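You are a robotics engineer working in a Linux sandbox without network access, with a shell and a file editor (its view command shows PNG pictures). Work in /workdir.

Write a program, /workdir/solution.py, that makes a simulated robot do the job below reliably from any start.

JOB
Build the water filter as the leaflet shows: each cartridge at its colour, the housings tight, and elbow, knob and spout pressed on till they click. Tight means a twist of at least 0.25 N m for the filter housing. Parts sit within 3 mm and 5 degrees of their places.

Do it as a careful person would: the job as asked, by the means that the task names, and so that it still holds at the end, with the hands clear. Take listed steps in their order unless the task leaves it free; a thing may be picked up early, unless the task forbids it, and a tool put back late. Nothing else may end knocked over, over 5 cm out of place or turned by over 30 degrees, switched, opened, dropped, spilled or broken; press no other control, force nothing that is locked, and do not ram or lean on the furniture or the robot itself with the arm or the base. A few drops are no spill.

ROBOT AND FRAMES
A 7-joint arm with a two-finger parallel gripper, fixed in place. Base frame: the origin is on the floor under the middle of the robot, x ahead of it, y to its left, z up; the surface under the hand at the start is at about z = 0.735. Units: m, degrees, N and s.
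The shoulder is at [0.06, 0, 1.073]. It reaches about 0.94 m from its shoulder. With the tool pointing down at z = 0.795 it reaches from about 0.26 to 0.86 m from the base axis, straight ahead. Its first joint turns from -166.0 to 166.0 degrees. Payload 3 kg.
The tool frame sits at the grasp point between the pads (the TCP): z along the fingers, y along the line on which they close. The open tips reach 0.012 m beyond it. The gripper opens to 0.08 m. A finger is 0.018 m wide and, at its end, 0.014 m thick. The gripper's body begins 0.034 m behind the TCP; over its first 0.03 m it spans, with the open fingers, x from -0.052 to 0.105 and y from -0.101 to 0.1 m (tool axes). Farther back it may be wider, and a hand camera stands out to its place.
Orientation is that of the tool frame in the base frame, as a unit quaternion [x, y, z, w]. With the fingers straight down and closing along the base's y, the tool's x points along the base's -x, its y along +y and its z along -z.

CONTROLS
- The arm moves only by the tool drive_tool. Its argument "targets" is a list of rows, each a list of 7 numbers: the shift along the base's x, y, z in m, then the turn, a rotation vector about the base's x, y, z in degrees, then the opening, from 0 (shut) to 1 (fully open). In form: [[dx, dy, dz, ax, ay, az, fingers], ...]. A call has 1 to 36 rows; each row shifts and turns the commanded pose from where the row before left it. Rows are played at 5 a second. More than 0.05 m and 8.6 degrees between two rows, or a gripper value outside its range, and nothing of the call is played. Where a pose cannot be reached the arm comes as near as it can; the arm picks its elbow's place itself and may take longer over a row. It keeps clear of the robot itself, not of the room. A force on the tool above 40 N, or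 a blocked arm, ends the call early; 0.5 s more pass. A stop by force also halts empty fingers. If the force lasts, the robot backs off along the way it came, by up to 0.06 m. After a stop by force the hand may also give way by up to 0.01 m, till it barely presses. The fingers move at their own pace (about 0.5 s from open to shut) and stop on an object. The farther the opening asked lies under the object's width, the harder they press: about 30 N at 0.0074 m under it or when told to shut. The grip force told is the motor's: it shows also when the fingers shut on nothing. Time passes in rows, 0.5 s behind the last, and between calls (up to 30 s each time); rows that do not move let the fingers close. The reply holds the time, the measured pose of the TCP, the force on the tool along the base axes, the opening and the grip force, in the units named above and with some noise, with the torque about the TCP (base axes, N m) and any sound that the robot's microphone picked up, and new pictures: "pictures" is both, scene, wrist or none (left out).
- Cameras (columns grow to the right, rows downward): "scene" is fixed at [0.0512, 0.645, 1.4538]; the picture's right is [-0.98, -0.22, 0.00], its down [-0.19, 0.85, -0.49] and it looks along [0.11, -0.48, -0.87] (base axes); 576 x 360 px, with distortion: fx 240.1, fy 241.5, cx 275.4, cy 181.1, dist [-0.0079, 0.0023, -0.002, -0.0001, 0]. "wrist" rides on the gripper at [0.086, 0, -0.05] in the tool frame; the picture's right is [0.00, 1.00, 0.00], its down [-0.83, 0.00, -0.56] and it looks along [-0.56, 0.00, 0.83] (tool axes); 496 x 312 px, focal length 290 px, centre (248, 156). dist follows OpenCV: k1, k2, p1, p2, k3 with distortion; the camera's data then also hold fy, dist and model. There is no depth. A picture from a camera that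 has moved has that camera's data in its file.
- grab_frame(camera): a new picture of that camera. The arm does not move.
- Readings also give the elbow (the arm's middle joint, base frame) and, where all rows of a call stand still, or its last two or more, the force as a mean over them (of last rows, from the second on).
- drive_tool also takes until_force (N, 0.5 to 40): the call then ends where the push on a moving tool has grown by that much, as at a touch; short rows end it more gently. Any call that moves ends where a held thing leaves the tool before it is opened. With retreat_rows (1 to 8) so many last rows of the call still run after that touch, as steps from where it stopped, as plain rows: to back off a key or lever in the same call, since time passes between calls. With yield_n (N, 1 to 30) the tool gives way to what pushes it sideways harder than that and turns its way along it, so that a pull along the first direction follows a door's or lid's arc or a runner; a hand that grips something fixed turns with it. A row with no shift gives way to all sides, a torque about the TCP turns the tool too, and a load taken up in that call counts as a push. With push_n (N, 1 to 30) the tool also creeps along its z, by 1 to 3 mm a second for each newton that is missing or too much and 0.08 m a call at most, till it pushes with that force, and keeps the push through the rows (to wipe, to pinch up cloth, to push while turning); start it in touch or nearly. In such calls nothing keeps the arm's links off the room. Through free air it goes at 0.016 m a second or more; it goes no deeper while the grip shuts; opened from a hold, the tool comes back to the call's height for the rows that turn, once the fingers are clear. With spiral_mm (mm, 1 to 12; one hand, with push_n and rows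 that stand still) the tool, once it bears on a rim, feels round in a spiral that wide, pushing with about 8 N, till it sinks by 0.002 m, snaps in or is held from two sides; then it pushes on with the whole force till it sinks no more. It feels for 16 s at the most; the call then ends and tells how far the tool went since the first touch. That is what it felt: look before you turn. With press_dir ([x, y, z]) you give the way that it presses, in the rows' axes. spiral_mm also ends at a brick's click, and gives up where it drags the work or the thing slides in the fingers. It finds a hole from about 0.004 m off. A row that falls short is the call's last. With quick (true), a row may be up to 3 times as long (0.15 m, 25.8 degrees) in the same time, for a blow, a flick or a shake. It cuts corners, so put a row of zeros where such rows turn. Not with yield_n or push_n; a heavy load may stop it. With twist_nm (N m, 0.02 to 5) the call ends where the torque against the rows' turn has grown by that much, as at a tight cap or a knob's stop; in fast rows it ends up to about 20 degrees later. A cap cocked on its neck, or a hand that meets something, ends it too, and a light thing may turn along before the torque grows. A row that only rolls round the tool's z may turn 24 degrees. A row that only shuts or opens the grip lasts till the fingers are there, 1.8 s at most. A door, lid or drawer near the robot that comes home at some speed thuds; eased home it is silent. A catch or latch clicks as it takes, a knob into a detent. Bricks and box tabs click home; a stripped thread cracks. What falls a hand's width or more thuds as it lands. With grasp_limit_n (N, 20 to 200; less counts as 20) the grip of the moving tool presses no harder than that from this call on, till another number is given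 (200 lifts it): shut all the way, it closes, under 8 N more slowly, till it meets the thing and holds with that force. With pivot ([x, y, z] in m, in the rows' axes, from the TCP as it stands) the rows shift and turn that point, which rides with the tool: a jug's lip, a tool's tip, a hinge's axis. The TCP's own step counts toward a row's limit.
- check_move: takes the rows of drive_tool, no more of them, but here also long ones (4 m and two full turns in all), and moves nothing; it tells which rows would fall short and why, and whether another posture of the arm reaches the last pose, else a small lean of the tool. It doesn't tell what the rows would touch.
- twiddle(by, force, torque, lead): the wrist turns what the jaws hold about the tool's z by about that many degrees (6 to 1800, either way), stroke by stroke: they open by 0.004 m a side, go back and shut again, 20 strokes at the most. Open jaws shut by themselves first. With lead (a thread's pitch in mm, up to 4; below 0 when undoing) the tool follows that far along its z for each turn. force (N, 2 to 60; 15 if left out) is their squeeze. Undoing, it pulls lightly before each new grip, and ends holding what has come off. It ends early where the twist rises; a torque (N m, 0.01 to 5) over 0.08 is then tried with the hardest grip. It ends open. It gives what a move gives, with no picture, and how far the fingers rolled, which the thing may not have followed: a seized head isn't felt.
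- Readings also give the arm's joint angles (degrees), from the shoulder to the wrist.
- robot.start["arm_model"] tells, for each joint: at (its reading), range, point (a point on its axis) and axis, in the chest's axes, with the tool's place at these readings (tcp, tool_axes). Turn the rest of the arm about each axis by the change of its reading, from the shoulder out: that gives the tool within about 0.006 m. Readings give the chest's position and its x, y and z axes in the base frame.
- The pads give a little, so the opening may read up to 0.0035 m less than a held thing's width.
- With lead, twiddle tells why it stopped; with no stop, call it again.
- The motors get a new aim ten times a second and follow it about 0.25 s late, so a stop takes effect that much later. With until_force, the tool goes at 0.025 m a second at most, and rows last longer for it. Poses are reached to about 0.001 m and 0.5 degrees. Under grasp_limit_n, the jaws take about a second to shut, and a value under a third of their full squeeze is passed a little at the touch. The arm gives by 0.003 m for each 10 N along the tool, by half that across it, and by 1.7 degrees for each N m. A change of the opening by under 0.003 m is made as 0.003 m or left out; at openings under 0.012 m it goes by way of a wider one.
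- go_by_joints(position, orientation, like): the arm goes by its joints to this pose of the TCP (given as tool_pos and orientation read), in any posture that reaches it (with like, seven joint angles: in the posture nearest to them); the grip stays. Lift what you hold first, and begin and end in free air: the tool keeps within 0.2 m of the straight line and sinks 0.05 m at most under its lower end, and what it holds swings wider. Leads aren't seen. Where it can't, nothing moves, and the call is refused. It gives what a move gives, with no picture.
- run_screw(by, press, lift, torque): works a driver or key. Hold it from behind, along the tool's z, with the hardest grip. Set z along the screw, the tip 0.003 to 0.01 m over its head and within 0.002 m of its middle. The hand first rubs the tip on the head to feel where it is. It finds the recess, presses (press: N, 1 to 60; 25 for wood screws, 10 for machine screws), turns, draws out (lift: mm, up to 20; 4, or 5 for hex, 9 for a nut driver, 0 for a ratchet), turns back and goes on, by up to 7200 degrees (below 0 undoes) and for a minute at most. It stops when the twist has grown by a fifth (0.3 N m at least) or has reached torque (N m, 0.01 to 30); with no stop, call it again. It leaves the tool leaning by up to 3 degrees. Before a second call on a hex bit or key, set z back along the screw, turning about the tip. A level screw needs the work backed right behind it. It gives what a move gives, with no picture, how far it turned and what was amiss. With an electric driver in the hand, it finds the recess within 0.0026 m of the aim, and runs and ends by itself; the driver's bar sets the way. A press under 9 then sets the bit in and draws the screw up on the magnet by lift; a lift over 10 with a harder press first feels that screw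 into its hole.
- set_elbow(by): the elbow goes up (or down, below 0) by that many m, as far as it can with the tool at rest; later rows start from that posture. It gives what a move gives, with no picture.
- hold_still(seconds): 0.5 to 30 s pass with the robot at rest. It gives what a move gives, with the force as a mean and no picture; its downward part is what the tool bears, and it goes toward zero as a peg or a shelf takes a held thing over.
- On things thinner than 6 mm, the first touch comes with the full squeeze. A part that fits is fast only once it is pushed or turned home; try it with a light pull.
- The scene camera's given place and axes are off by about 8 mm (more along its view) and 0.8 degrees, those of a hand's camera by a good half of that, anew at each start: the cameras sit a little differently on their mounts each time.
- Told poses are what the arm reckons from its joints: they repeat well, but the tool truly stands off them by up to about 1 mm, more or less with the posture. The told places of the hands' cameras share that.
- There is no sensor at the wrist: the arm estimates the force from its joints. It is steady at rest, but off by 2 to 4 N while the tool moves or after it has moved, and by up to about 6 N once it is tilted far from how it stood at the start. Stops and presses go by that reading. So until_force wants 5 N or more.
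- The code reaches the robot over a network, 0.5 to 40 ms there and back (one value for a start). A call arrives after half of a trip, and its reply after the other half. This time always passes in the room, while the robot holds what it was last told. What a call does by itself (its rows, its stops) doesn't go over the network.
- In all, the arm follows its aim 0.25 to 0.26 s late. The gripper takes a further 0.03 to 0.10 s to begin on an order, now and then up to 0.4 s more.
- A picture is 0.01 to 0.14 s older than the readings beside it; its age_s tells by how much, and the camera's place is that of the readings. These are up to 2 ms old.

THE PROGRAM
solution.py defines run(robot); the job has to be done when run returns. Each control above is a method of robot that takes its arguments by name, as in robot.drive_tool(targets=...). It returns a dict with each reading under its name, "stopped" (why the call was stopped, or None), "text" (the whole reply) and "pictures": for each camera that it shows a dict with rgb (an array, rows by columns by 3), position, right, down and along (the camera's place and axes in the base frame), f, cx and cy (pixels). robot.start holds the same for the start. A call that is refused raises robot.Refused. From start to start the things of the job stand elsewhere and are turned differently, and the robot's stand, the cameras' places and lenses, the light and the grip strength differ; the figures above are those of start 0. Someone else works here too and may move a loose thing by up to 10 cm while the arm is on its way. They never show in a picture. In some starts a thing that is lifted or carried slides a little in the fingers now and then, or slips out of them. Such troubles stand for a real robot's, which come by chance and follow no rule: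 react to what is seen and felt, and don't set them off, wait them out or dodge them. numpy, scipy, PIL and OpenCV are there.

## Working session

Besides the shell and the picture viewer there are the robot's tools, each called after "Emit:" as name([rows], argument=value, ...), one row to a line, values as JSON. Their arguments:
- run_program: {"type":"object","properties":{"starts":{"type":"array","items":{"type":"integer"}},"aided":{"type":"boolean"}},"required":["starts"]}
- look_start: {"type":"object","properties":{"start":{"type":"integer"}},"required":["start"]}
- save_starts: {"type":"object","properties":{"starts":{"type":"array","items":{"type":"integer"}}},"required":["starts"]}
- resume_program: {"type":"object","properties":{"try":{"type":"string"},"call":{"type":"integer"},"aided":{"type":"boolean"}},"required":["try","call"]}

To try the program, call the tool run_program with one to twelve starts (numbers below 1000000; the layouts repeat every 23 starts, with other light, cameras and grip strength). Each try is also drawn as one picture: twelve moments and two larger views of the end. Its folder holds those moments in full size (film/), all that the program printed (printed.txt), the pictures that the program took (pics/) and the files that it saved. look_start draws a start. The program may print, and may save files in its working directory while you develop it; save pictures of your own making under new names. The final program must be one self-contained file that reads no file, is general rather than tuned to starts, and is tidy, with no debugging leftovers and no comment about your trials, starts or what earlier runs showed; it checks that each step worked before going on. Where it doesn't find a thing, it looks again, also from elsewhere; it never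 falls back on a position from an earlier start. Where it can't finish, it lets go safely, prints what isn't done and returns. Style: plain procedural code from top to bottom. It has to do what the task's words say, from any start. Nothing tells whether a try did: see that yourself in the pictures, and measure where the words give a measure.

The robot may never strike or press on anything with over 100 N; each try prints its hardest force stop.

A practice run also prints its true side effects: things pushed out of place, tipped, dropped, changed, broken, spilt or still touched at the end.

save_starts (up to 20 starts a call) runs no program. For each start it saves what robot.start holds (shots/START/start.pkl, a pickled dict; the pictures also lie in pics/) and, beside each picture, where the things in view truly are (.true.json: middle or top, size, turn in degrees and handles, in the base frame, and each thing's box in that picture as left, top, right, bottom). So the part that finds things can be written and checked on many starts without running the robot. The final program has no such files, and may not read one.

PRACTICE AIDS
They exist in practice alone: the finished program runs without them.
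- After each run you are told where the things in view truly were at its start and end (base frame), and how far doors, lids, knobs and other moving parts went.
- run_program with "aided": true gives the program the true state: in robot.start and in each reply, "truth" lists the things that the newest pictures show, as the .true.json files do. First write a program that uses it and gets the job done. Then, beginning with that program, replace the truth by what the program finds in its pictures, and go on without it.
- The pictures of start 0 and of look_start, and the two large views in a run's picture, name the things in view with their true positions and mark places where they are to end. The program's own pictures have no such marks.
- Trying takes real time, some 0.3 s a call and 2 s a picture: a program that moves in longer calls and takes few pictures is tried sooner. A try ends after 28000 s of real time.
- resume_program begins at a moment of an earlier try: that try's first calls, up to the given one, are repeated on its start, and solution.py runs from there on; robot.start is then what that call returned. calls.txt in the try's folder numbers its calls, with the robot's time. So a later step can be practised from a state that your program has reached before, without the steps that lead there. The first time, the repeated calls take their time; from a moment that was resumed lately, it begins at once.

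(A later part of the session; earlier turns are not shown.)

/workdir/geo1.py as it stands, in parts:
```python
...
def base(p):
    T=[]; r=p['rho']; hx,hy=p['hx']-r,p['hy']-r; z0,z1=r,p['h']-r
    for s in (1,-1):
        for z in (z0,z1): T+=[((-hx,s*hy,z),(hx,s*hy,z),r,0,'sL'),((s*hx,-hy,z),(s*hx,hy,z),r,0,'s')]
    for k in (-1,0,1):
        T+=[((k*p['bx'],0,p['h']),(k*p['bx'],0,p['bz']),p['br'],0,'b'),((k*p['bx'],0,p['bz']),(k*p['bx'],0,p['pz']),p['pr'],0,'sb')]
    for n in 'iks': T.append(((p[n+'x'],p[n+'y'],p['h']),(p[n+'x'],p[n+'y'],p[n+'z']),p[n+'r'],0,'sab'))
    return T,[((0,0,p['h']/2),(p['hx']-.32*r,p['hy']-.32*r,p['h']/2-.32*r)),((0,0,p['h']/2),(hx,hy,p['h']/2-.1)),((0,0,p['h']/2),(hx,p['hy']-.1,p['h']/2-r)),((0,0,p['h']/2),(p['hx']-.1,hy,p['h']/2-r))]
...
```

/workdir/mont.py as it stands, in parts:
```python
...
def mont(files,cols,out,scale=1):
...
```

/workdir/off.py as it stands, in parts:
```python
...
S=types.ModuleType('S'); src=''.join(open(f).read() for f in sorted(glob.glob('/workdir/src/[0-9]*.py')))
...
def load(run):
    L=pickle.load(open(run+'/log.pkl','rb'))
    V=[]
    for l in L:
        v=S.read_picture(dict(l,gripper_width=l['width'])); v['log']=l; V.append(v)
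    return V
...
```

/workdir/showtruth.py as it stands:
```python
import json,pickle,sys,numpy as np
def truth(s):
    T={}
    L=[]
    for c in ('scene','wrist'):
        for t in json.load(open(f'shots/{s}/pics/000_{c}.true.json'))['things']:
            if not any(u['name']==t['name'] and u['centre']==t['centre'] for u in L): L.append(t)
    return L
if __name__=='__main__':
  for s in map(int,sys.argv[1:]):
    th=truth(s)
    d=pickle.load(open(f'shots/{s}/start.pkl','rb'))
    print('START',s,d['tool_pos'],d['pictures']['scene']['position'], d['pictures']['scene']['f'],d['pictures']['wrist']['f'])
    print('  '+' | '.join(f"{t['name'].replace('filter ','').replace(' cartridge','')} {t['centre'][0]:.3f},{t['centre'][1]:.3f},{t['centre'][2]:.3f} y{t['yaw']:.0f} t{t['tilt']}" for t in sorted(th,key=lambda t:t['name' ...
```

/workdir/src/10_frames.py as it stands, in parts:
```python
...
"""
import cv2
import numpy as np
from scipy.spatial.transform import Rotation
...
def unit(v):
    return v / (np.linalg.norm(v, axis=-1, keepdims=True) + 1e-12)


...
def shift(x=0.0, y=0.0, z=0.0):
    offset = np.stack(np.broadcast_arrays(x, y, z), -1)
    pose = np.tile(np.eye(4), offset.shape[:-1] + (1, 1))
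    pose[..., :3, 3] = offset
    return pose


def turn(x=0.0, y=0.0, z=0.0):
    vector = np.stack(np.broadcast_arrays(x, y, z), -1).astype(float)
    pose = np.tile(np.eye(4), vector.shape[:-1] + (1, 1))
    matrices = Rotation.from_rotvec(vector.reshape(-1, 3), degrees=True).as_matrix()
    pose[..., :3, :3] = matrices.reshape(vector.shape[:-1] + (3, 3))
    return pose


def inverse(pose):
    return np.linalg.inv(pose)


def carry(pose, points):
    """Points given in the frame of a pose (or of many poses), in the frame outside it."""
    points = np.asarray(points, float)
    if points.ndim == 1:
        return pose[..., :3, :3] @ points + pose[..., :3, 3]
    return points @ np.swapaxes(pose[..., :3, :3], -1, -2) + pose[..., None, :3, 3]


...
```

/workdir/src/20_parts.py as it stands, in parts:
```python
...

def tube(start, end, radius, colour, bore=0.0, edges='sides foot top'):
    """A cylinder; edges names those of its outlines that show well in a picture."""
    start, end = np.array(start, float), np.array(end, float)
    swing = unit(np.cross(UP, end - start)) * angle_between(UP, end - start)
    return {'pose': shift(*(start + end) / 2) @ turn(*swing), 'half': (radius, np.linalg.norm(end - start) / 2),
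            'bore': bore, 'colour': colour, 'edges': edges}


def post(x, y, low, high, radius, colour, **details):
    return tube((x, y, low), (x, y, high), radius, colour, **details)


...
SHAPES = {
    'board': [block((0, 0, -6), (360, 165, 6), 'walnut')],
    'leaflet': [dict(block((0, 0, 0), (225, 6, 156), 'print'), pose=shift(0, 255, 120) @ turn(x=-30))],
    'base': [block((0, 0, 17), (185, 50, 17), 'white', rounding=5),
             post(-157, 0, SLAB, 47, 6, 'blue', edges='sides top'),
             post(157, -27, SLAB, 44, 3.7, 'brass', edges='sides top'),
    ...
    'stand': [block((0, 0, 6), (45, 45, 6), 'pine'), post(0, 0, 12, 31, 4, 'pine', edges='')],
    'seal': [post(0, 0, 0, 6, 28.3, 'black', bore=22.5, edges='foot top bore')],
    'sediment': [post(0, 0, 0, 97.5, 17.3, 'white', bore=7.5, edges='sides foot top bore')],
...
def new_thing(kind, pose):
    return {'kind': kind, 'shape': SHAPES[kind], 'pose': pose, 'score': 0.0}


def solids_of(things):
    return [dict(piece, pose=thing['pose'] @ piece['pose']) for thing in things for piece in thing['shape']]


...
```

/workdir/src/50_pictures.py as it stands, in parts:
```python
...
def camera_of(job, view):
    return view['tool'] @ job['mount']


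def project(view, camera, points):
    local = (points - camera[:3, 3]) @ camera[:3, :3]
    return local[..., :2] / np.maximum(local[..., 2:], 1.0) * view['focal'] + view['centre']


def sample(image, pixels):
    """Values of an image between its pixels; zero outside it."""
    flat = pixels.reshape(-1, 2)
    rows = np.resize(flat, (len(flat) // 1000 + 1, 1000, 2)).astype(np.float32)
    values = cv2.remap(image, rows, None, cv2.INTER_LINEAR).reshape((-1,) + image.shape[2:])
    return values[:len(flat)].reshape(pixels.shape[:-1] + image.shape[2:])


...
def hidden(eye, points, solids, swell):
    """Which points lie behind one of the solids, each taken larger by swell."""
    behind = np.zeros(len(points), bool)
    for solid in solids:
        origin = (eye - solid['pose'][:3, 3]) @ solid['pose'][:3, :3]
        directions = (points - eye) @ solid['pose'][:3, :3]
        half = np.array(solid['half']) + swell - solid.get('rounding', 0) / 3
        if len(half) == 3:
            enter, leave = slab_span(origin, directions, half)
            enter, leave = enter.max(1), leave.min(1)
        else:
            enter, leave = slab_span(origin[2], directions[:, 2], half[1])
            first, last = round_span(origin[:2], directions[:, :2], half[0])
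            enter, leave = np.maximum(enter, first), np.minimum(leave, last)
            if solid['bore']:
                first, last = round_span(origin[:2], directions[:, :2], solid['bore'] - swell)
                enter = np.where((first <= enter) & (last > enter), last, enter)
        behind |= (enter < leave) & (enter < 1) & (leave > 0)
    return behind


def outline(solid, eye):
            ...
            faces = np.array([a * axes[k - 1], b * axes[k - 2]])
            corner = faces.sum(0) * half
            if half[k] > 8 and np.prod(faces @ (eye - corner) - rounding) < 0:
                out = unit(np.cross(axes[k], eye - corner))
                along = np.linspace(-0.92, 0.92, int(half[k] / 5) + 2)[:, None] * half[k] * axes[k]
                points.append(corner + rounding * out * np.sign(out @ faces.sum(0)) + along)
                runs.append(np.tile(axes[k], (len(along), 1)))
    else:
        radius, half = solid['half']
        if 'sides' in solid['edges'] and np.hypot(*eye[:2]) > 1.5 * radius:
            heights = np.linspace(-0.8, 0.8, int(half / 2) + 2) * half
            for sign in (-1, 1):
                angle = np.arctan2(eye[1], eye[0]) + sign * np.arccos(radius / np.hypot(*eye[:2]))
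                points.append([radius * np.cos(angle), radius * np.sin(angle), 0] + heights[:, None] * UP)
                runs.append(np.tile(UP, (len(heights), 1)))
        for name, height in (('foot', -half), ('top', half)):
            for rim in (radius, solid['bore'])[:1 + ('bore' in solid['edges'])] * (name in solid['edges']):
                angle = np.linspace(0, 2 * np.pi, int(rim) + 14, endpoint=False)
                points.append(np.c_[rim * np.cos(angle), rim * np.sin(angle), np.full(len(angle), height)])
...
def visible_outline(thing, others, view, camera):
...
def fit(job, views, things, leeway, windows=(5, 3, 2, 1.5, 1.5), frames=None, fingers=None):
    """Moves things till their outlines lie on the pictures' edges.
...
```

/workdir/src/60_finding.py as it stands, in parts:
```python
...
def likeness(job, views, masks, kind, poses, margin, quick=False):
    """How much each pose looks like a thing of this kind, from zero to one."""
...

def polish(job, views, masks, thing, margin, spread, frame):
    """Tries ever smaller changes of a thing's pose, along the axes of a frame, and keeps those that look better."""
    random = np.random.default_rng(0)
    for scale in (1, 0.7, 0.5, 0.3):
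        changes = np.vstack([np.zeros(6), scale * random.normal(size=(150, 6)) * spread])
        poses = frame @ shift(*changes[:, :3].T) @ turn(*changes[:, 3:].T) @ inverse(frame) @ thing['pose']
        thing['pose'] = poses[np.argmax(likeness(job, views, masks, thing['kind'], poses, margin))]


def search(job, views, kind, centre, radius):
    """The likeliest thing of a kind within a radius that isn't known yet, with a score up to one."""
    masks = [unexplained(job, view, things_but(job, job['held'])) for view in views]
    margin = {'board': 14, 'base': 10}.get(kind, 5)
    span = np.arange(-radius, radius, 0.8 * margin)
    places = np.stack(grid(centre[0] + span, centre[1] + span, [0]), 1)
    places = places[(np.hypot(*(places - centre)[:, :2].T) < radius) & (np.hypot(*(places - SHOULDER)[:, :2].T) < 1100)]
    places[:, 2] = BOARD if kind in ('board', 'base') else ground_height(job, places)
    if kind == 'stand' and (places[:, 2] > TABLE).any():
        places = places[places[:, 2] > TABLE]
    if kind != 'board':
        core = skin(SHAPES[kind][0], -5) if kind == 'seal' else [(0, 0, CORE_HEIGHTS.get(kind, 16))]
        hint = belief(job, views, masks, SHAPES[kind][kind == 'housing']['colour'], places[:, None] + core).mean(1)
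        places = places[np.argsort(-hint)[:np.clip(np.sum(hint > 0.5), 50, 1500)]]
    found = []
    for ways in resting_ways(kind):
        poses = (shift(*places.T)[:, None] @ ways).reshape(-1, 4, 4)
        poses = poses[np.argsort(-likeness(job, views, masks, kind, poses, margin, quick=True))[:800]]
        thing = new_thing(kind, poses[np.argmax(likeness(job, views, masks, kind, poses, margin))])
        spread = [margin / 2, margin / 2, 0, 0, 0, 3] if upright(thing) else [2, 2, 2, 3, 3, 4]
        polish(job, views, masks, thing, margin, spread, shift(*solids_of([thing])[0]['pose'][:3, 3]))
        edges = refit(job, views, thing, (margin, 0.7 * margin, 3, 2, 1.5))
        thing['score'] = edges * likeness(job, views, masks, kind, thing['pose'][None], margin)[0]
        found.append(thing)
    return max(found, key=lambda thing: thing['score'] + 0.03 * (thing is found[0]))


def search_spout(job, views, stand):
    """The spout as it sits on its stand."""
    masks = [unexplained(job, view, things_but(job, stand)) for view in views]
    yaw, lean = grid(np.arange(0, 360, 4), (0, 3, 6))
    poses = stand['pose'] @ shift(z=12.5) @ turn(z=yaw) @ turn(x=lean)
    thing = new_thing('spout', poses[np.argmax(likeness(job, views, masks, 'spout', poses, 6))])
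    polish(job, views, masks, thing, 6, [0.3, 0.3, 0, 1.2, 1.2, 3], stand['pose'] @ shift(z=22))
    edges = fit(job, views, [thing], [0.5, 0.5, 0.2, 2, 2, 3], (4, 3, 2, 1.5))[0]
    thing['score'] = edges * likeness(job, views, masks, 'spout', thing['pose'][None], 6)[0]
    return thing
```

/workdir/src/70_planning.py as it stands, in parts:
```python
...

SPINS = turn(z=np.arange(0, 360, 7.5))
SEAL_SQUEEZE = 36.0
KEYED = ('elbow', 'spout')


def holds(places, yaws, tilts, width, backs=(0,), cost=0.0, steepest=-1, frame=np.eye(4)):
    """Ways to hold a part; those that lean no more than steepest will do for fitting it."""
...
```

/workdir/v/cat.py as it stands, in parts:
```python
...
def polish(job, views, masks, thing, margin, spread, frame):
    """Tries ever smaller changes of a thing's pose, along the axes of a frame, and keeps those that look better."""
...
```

View /workdir/v/a.png

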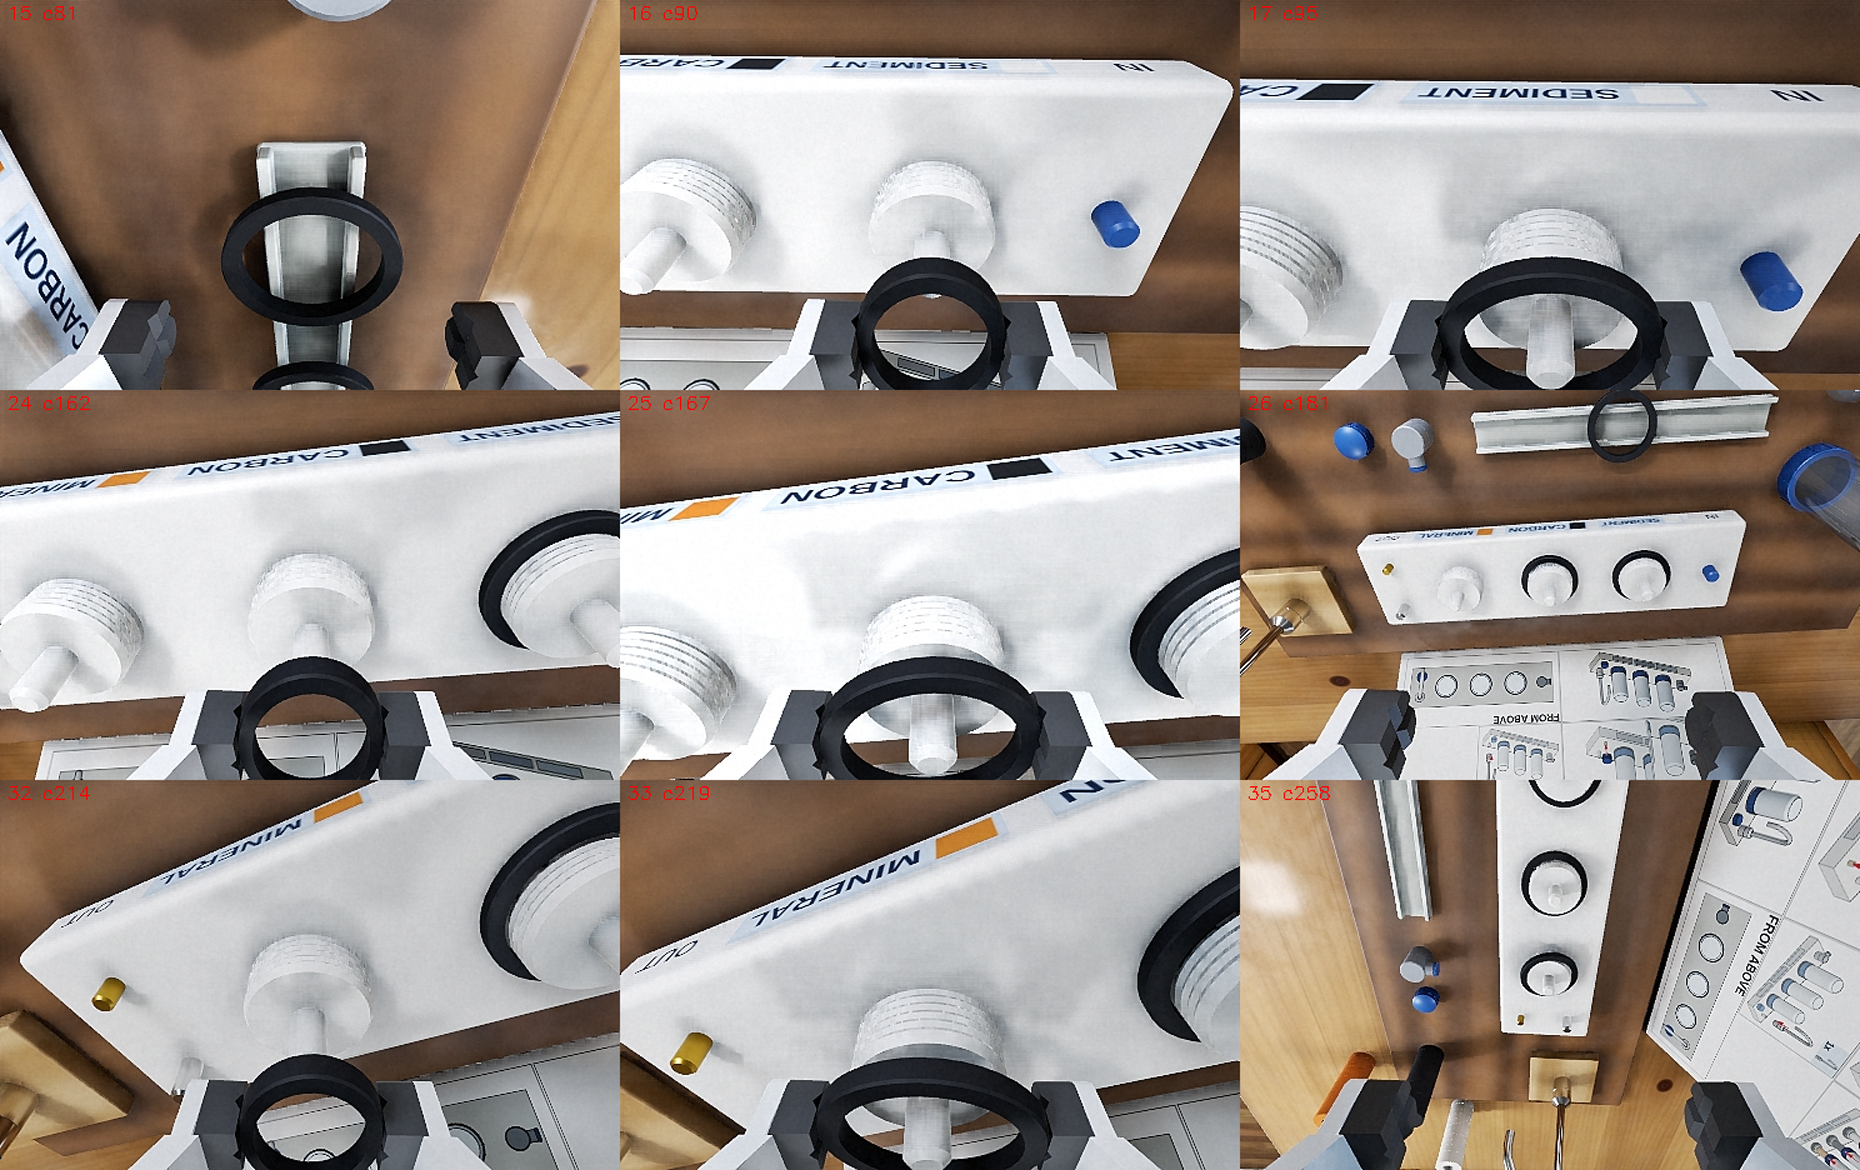

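```bash
cd /workdir && python3 - <<'E'
def sub(f,a,b):
    s=open(f).read(); assert a in s,(f,a); open(f,'w').write(s.replace(a,b,1))
sub('src/50_pictures.py',"""    else:
        radius, half = solid['half']
        if 'sides'""","""    elif solid['edges'] == 'ring':
        spokes, ahead = SPINS[:, :3, 0], SPINS[:, :3, 1]
        core = spokes * (solid['half'][0] + solid['bore']) / 2
        across = solid['half'][1] * unit(np.cross(ahead, eye - core))
        points, runs = [core + across, core - across], [ahead, ahead]
    else:
        radius, half = solid['half']
        if 'sides'""")
sub('src/50_pictures.py',"        half = np.array(solid['half']) + swell - solid.get('rounding', 0) / 3\n","        grown = swell - solid['rounding'] / 3\n        half = np.array(solid['half']) + grown\n")
sub('src/50_pictures.py',"solid['bore'] - swell)","solid['bore'] - grown)")
sub('src/20_parts.py',"edges='sides foot top'):","edges='sides foot top', rounding=0.0):")
sub('src/20_parts.py',"'bore': bore, 'colour'","'bore': bore, 'rounding': rounding, 'colour'")
sub('src/20_parts.py',"post(0, 0, 0, 6, 28.3, 'black', bore=22.5, edges='foot top bore')","post(0, 0, 0, 6, 28.3, 'black', bore=22.3, edges='ring', rounding=3)")
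sub('src/70_planning.py',"SPINS = turn(z=np.arange(0, 360, 7.5))\n","")
s=open('src/10_frames.py').read(); s=s.rstrip('\n')+"\n\n\nSPINS = turn(z=np.arange(0, 360, 7.5))\n\n"; open('src/10_frames.py','w').write(s)
E
cat > rj.py <<'E'
from off import *
def runjob(run,call=None):
    run='/workdir/runs/'+run; V=load(run)
    fs=sorted(glob.glob(run+'/job*.pkl'),key=lambda f:int(f.split('job')[-1][:-4]))
    def at(c):
        f=[f for f in fs if int(f.split('job')[-1][:-4])<=c][-1]; job=pickle.load(open(f,'rb'))
        for t in job['things']:
            old=t['shape']; t['shape']=S.SHAPES[t['kind']]+[dict({'rounding':0},**p) for p in old[len(S.SHAPES[t['kind']]):]]
        job['survey']=V[:12]; return job
    return V,at
def crop(im,c,w,h): return cv2.getRectSubPix(im,(w,h),tuple(map(float,c)))
def draw(job,v,things,zoom=3):
    im=cv2.resize((v['rgb'][:,:,::-1]*255).astype(np.uint8),None,fx=zoom,fy=zoom,interpolation=cv2.INTER_CUBIC); cam=S.camera_of(job,v)
    for th,col in zip(things,[(0,255,0),(0,0,255),(255,0,255)]*3):
        P,_=S.visible_outline(th,S.solids_of([o for o in things if o is not th]),v,cam)
        for q in (S.project(v,cam,P)+.5)*zoom-.5: cv2.circle(im,tuple(np.round(q*8).astype(int)),10,col,-1,cv2.LINE_AA,3)
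    return im
E
cat > dbg5.py <<'E'
from rj import *
V,at=runjob('017_start2'); ims=[]
for k in (17,25,33):
    v=V[k]; job=at(v['log']['call']); base=job['base']
    base['shape']=[dict(p,edges='sides top') if p['colour']=='white' and len(p['half'])==2 else p for p in base['shape']]
    tool=v['tool']; seal=S.new_thing('seal',S.shift(*tool[:3,3]-[0,0,3.5])); job['held']=seal; job['things'].append(seal)
    S.polish(job,[v],[v['free']],seal,2.5,[2,.1,2,.1,4,.1],tool); a=S.inverse(tool)@seal['pose']
    e=S.fit(job,[v],[seal],[2,.3,2,.3,4,.3],(6,4,3,2),[tool]); b=S.inverse(tool)@seal['pose']
    print(e,S.carry(a,[0,0,3]),a[:3,2],S.carry(b,[0,0,3]),b[:3,2])
    ims.append(draw(job,v,[base,seal])[250:,300:1300])
mont(ims,2,'v/a.png',.9)
E
python3 dbg5.py
```

```text
[np.float64(0.45652173913043476)] [ 1.99 -0.06  4.14] [ 0.05 -0.01 -1.  ] [ 0.25 -0.14  4.78] [ 0.05 -0.   -1.  ]
[np.float64(0.425)] [-2.4  -0.1   5.83] [ 0.02  0.   -1.  ] [-3.35 -0.47  4.57] [ 0.06  0.01 -1.  ]
[np.float64(0.2894736842105263)] [ 0.27 -0.01  1.78] [-0.05 -0.   -1.  ] [0.56 0.11 0.84] [-0.06 -0.   -1.  ]
```

View /workdir/v/a.png

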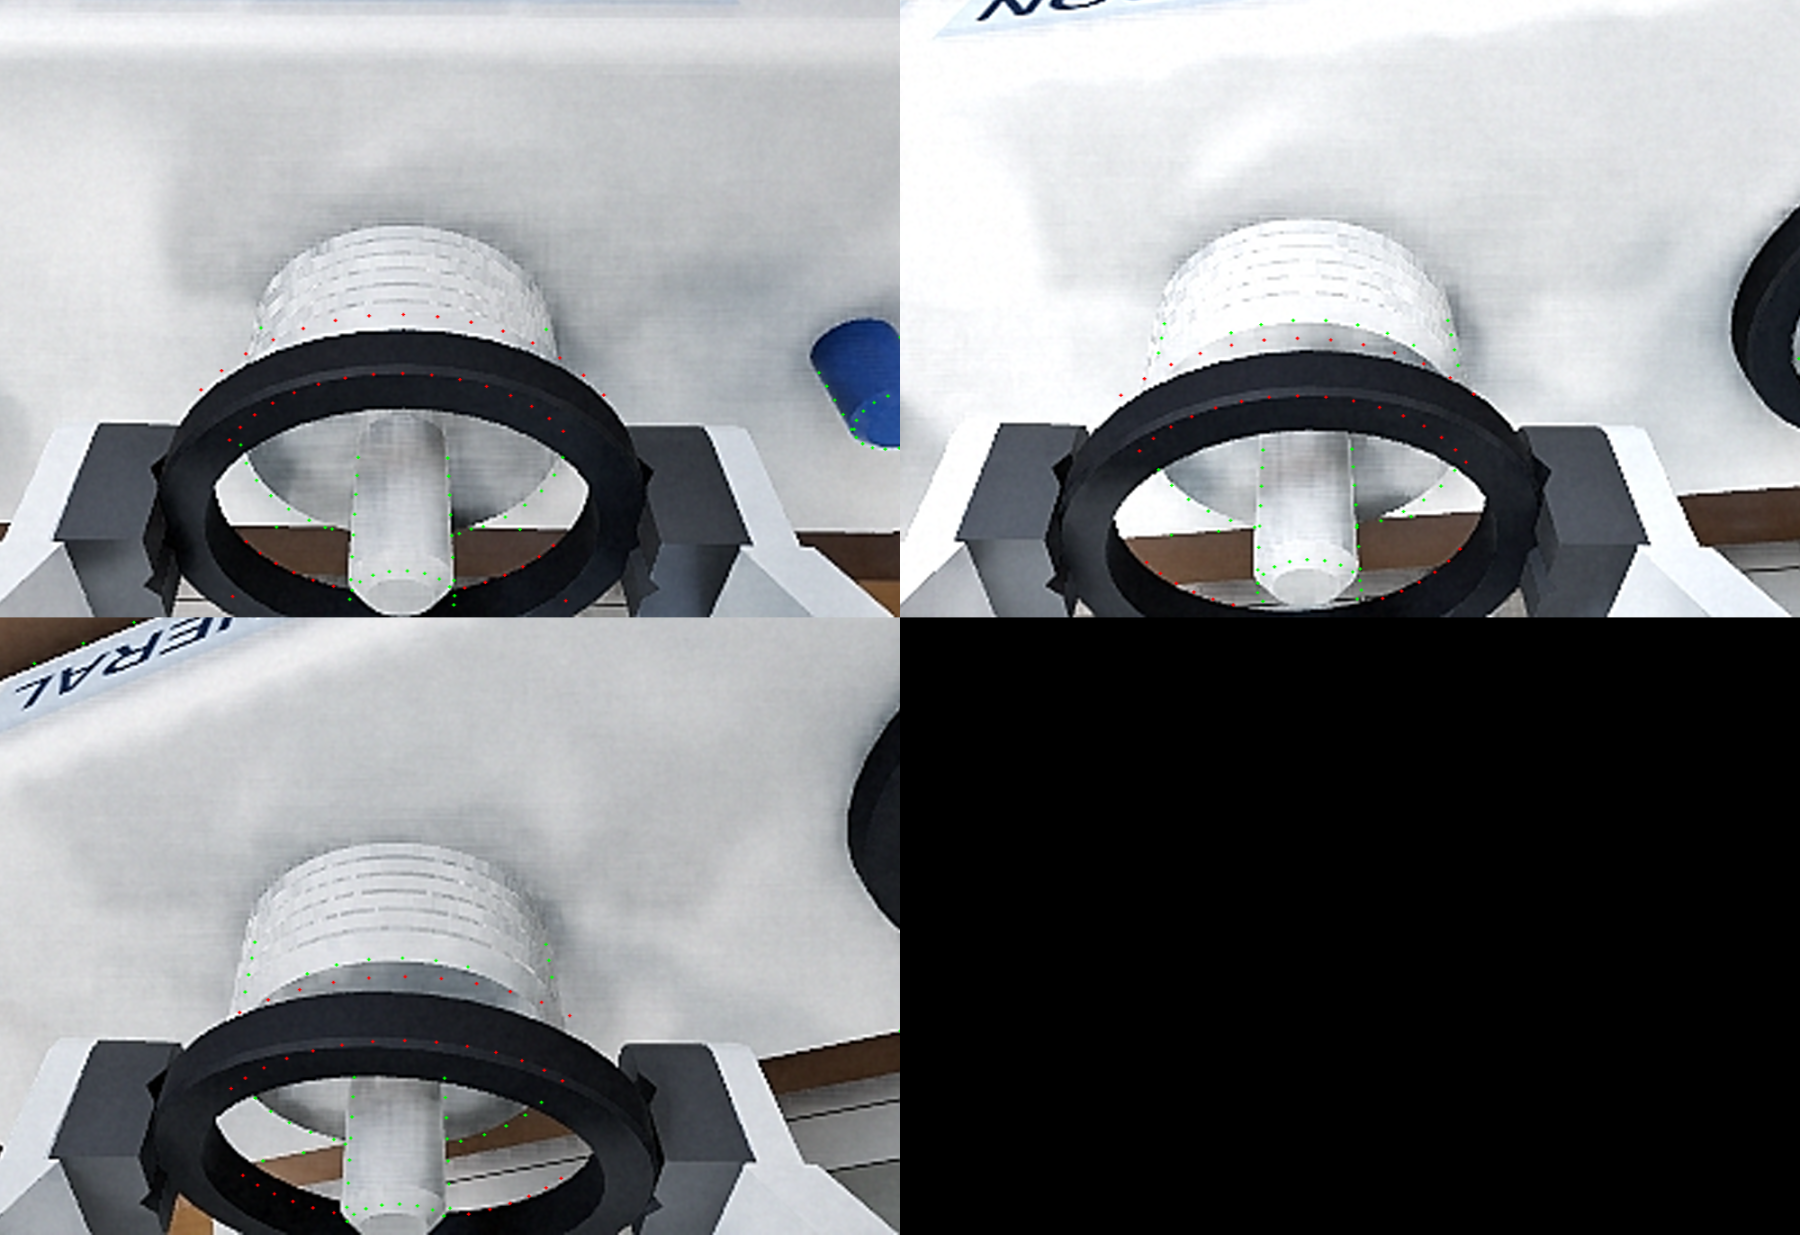

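```bash
cd /workdir && python3 - <<'E'
def sub(f,a,b):
    s=open(f).read(); assert a in s,(f,a); open(f,'w').write(s.replace(a,b,1))
sub('src/50_pictures.py',"""    elif solid['edges'] == 'ring':
        spokes, ahead = SPINS[:, :3, 0], SPINS[:, :3, 1]
        core = spokes * (solid['half'][0] + solid['bore']) / 2
        across = solid['half'][1] * unit(np.cross(ahead, eye - core))
        points, runs = [core + across, core - across], [ahead, ahead]
""","")
sub('src/50_pictures.py',"        grown = swell - solid['rounding'] / 3\n        half = np.array(solid['half']) + grown\n","        half = np.array(solid['half']) + swell - solid.get('rounding', 0) / 3\n")
sub('src/50_pictures.py',"solid['bore'] - grown)","solid['bore'] - swell)")
sub('src/20_parts.py',"edges='sides foot top', rounding=0.0):","edges='sides foot top'):")
sub('src/20_parts.py',"'bore': bore, 'rounding': rounding, 'colour'","'bore': bore, 'colour'")
sub('src/20_parts.py',"post(0, 0, 0, 6, 28.3, 'black', bore=22.3, edges='ring', rounding=3)","post(0, 0, 0, 6, 28.3, 'black', bore=22.5, edges='foot top bore')")
s=open('src/60_finding.py').read()
a=s.index('def polish'); b=s.index('def search(')
s=s[:a]+'''def polish(thing, merit, spread, frame, count=150):
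    """Tries ever smaller changes of a thing's pose, along the axes of a frame, and keeps those of most merit."""
    random = np.random.default_rng(0)
    for scale in (1, 0.7, 0.5, 0.3, 0.15):
        changes = np.vstack([np.zeros(6), scale * random.normal(size=(count, 6)) * spread])
        poses = frame @ shift(*changes[:, :3].T) @ turn(*changes[:, 3:].T) @ inverse(frame) @ thing['pose']
        thing['pose'] = poses[np.argmax(merit(poses))]


def edge_merit(job, view, thing):
    """A measure, for poses near a thing's own, of how much of its outline lies on edges of the picture."""
    camera = camera_of(job, view)
    points, runs = visible_outline(thing, [], view, camera)
    normals = unit(project(view, camera, points + 0.1 * runs) - project(view, camera, points))[:, ::-1] * [1, -1]
    points = carry(inverse(thing['pose']), points)
    smooth = cv2.GaussianBlur(view['rgb'], (0, 0), 1.5)
    slopes = [cv2.Sobel(smooth, cv2.CV_32F, 1 - k, k) / 8 * view['free'][..., None] for k in (0, 1)]

    def merit(poses):
        pixels = project(view, camera, carry(poses, points))
        across = sum(sample(slopes[k], pixels) * normals[:, k, None] for k in (0, 1))
        return np.tanh(np.linalg.norm(across, axis=-1) / 0.05).sum(1) / max(len(points), 20)
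    return merit


'''+s[b:]
s=s.replace("        polish(job, views, masks, thing, margin, spread, shift(*solids_of([thing])[0]['pose'][:3, 3]))","        polish(thing, partial(likeness, job, views, masks, kind, margin=margin), spread, shift(*solids_of([thing])[0]['pose'][:3, 3]))")
s=s.replace("    polish(job, views, masks, thing, 6, [0.3, 0.3, 0, 1.2, 1.2, 3], stand['pose'] @ shift(z=22))","    polish(thing, partial(likeness, job, views, masks, 'spout', margin=6), [0.3, 0.3, 0, 1.2, 1.2, 3], stand['pose'] @ shift(z=22))")
open('src/60_finding.py','w').write(s)
sub('src/10_frames.py',"import cv2\n","from functools import partial\n\nimport cv2\n")
E
cat > dbg5.py <<'E'
from rj import *
V,at=runjob('017_start2'); ims=[]
for R,r,h in ((28.3,22.5,6),(27.5,22.5,6),(27.5,21.5,6),(28,22,6),(28,22,5.5),(28.5,22,5.5),(28.5,22.5,5.5)):
  S.SHAPES['seal']=[S.post(0,0,0,h,R,'black',bore=r,edges='foot top bore')]; print(R,r,h); ims=[]
  for k in (17,25,33):
    v=V[k]; job=at(v['log']['call']); base=job['base']
    tool=v['tool']; seal=S.new_thing('seal',S.shift(*tool[:3,3]-[0,0,3.5])); job['held']=seal; job['things'].append(seal)
    m=S.edge_merit(job,v,seal)
    S.polish(seal,lambda P:m(P)+S.likeness(job,[v],[v['free']],'seal',P,2),[3,0,3,0,6,0],tool,1000); a=S.inverse(tool)@seal['pose']
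    e=S.fit(job,[v],[seal],[2,.3,2,.3,4,.3],(4,3,2,1.5),[tool]); b=S.inverse(tool)@seal['pose']
    print('  ',round(e[0],2),m(seal['pose'][None]),S.carry(a,[0,0,3]),a[:3,2],S.carry(b,[0,0,3]),b[:3,2])
    ims.append(draw(job,v,[base,seal])[450:,350:1200])
  if (R,r,h)==(28,22,6): mont(ims,2,'v/a.png',1)
E
python3 dbg5.py
```

```text
28.3 22.5 6
   0.78 [0.87] [-1.64  0.    3.74] [ 0.04 -0.   -1.  ] [-0.66  0.02  2.98] [-0. -0. -1.]
   0.46 [0.78] [-4.15 -0.    3.22] [ 0.04  0.01 -1.  ] [-4.08  0.1   2.71] [ 0.03  0.01 -1.  ]
   0.45 [0.63] [-0.93  0.    0.4 ] [-0.13 -0.   -0.99] [-1.77 -0.14  1.6 ] [-0.14 -0.   -0.99]
27.5 22.5 6
   1.0 [0.86] [1.12 0.   2.42] [-0.02 -0.   -1.  ] [0.88 0.03 2.26] [-0. -0. -1.]
   0.82 [0.78] [ 0.61 -0.    0.48] [-0.03  0.01 -1.  ] [-0.32  0.41  0.18] [ 0.01  0.01 -1.  ]
   0.4 [0.6] [ 1.01  0.   -0.6 ] [-0.12 -0.   -0.99] [ 0.99 -0.16  0.26] [-0.15 -0.   -0.99]
27.5 21.5 6
   0.61 [0.83] [0.38 0.   2.23] [ 0.06 -0.   -1.  ] [ 1.08 -0.01  1.98] [ 0.04 -0.   -1.  ]
   0.63 [0.78] [-3.3  -0.    2.55] [ 0.07  0.01 -1.  ] [-3.5  -0.13  2.35] [ 0.07  0.01 -1.  ]
   0.44 [0.6] [-2.54  0.    1.37] [-0.06 -0.   -1.  ] [-2.25 -0.22  1.64] [-0.11 -0.   -0.99]
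28 22 6
   0.8 [0.81] [-1.06  0.    3.43] [ 0.05 -0.   -1.  ] [0.31 0.01 2.2 ] [ 0. -0. -1.]
   0.5 [0.82] [-2.62 -0.    2.02] [ 0.04  0.01 -1.  ] [-3.02 -0.07  2.1 ] [ 0.04  0.01 -1.  ]
   0.4 [0.63] [-0.17  0.   -0.01] [-0.12 -0.   -0.99] [-0.83 -0.19  0.98] [-0.13 -0.   -0.99]
28 22 5.5
   0.7 [0.82] [1.08 0.   1.93] [ 0.01 -0.   -1.  ] [0.19 0.03 2.42] [ 0.01 -0.   -1.  ]
   0.67 [0.79] [-2.31 -0.    1.77] [ 0.03  0.01 -1.  ] [-2.84  0.03  1.78] [ 0.03  0.01 -1.  ]
   0.43 [0.62] [-0.11  0.   -0.13] [-0.12 -0.   -0.99] [ 0.03 -0.11  0.04] [-0.14 -0.   -0.99]
28.5 22 5.5
   0.57 [0.84] [0.17 0.   2.13] [ 0.02 -0.   -1.  ] [-1.33 -0.03  3.4 ] [ 0.02 -0.   -1.  ]
   0.49 [0.77] [-2.83 -0.    1.88] [ 0.03  0.01 -1.  ] [-3.65  0.01  2.16] [ 0.03  0.01 -1.  ]
   0.45 [0.63] [-1.29  0.    0.56] [-0.12 -0.   -0.99] [-1.19 -0.18  0.7 ] [-0.13 -0.   -0.99]
28.5 22.5 5.5
   0.78 [0.86] [0.59 0.   2.63] [-0.02 -0.   -1.  ] [0.24 0.04 2.15] [-0.02 -0.   -1.  ]
   0.51 [0.78] [-3.68 -0.    2.69] [ 0.03  0.01 -1.  ] [-3.97  0.09  2.47] [ 0.02  0.01 -1.  ]
   0.25 [0.62] [-17.1    0.    14.28] [ 0.12 -0.   -0.99] [-17.47   0.13  14.57] [ 0.11 -0.   -0.99]
```

View /workdir/v/a.png

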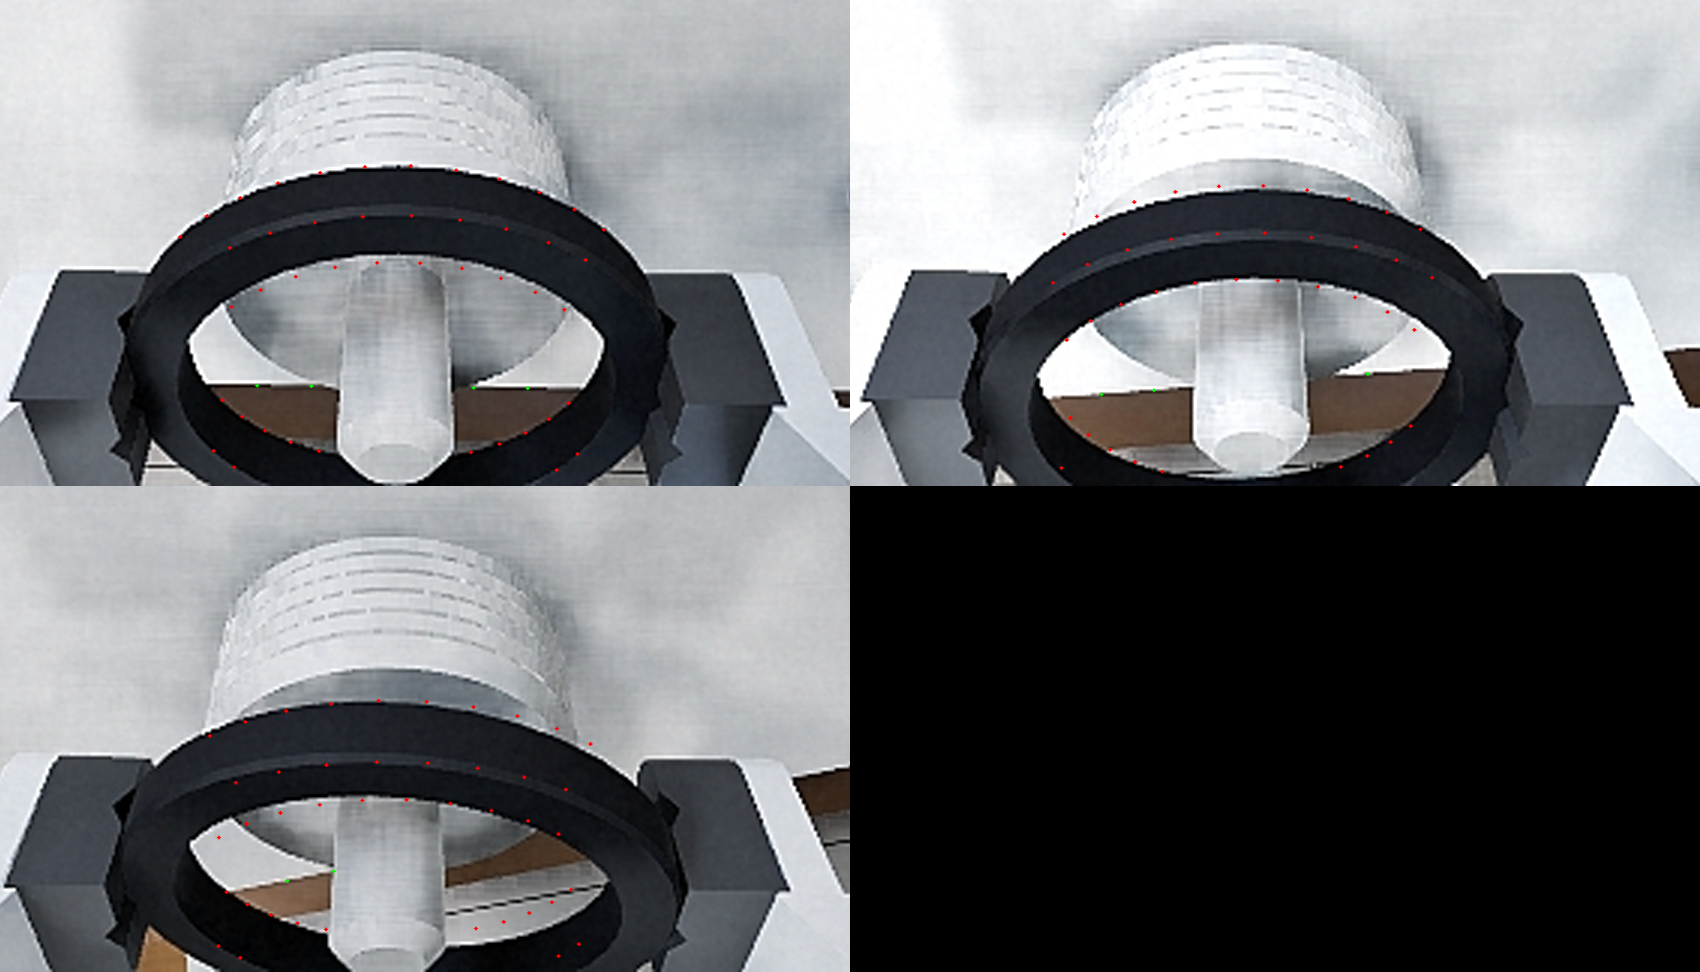

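```bash
cd /workdir && sed -i "s/post(0, 0, 0, 6, 28.3, 'black'/post(0, 0, 0, 6, 27.5, 'black'/" src/20_parts.py && cat > dbg5.py <<'E'
from rj import *
from showtruth import truth
print({t['name']:t['size'] for t in truth(3)})
V,at=runjob('017_start2'); ims=[]
for k,kind,h,th in ((40,'sediment',79,-10),(47,'carbon',79,0),(54,'mineral',79,10),(61,'housing',103,-5),(62,'housing',103,-5),(75,'housing',103,10)):
    v=V[k]; job=at(v['log']['call']); base=job['base']
    tool=v['tool']; p=S.new_thing(kind,tool@S.inverse(S.shift(z=h)@S.turn(y=th)@S.DOWN)); job['held']=p; job['things'].append(p)
    ims.append(draw(job,v,[base,p])[150:,430:1060])
mont(ims,3,'v/a.png',1)
E
python3 dbg5.py
```

```text
{'filter base': [0.37, 0.1, 0.072], 'housing seal': [0.055, 0.055, 0.006], 'sediment cartridge': [0.033, 0.033, 0.098], 'carbon cartridge': [0.033, 0.033, 0.098], 'mineral cartridge': [0.033, 0.033, 0.098], 'filter housing': [0.055, 0.055, 0.122], 'spout': [0.025, 0.087, 0.171], 'tap knob': [0.027, 0.027, 0.019], 'inlet elbow': [0.037, 0.026, 0.032], 'seal rest': [0.25, 0.032, 0.012], 'walnut pastry board': [0.72, 0.33, 0.012]}
```

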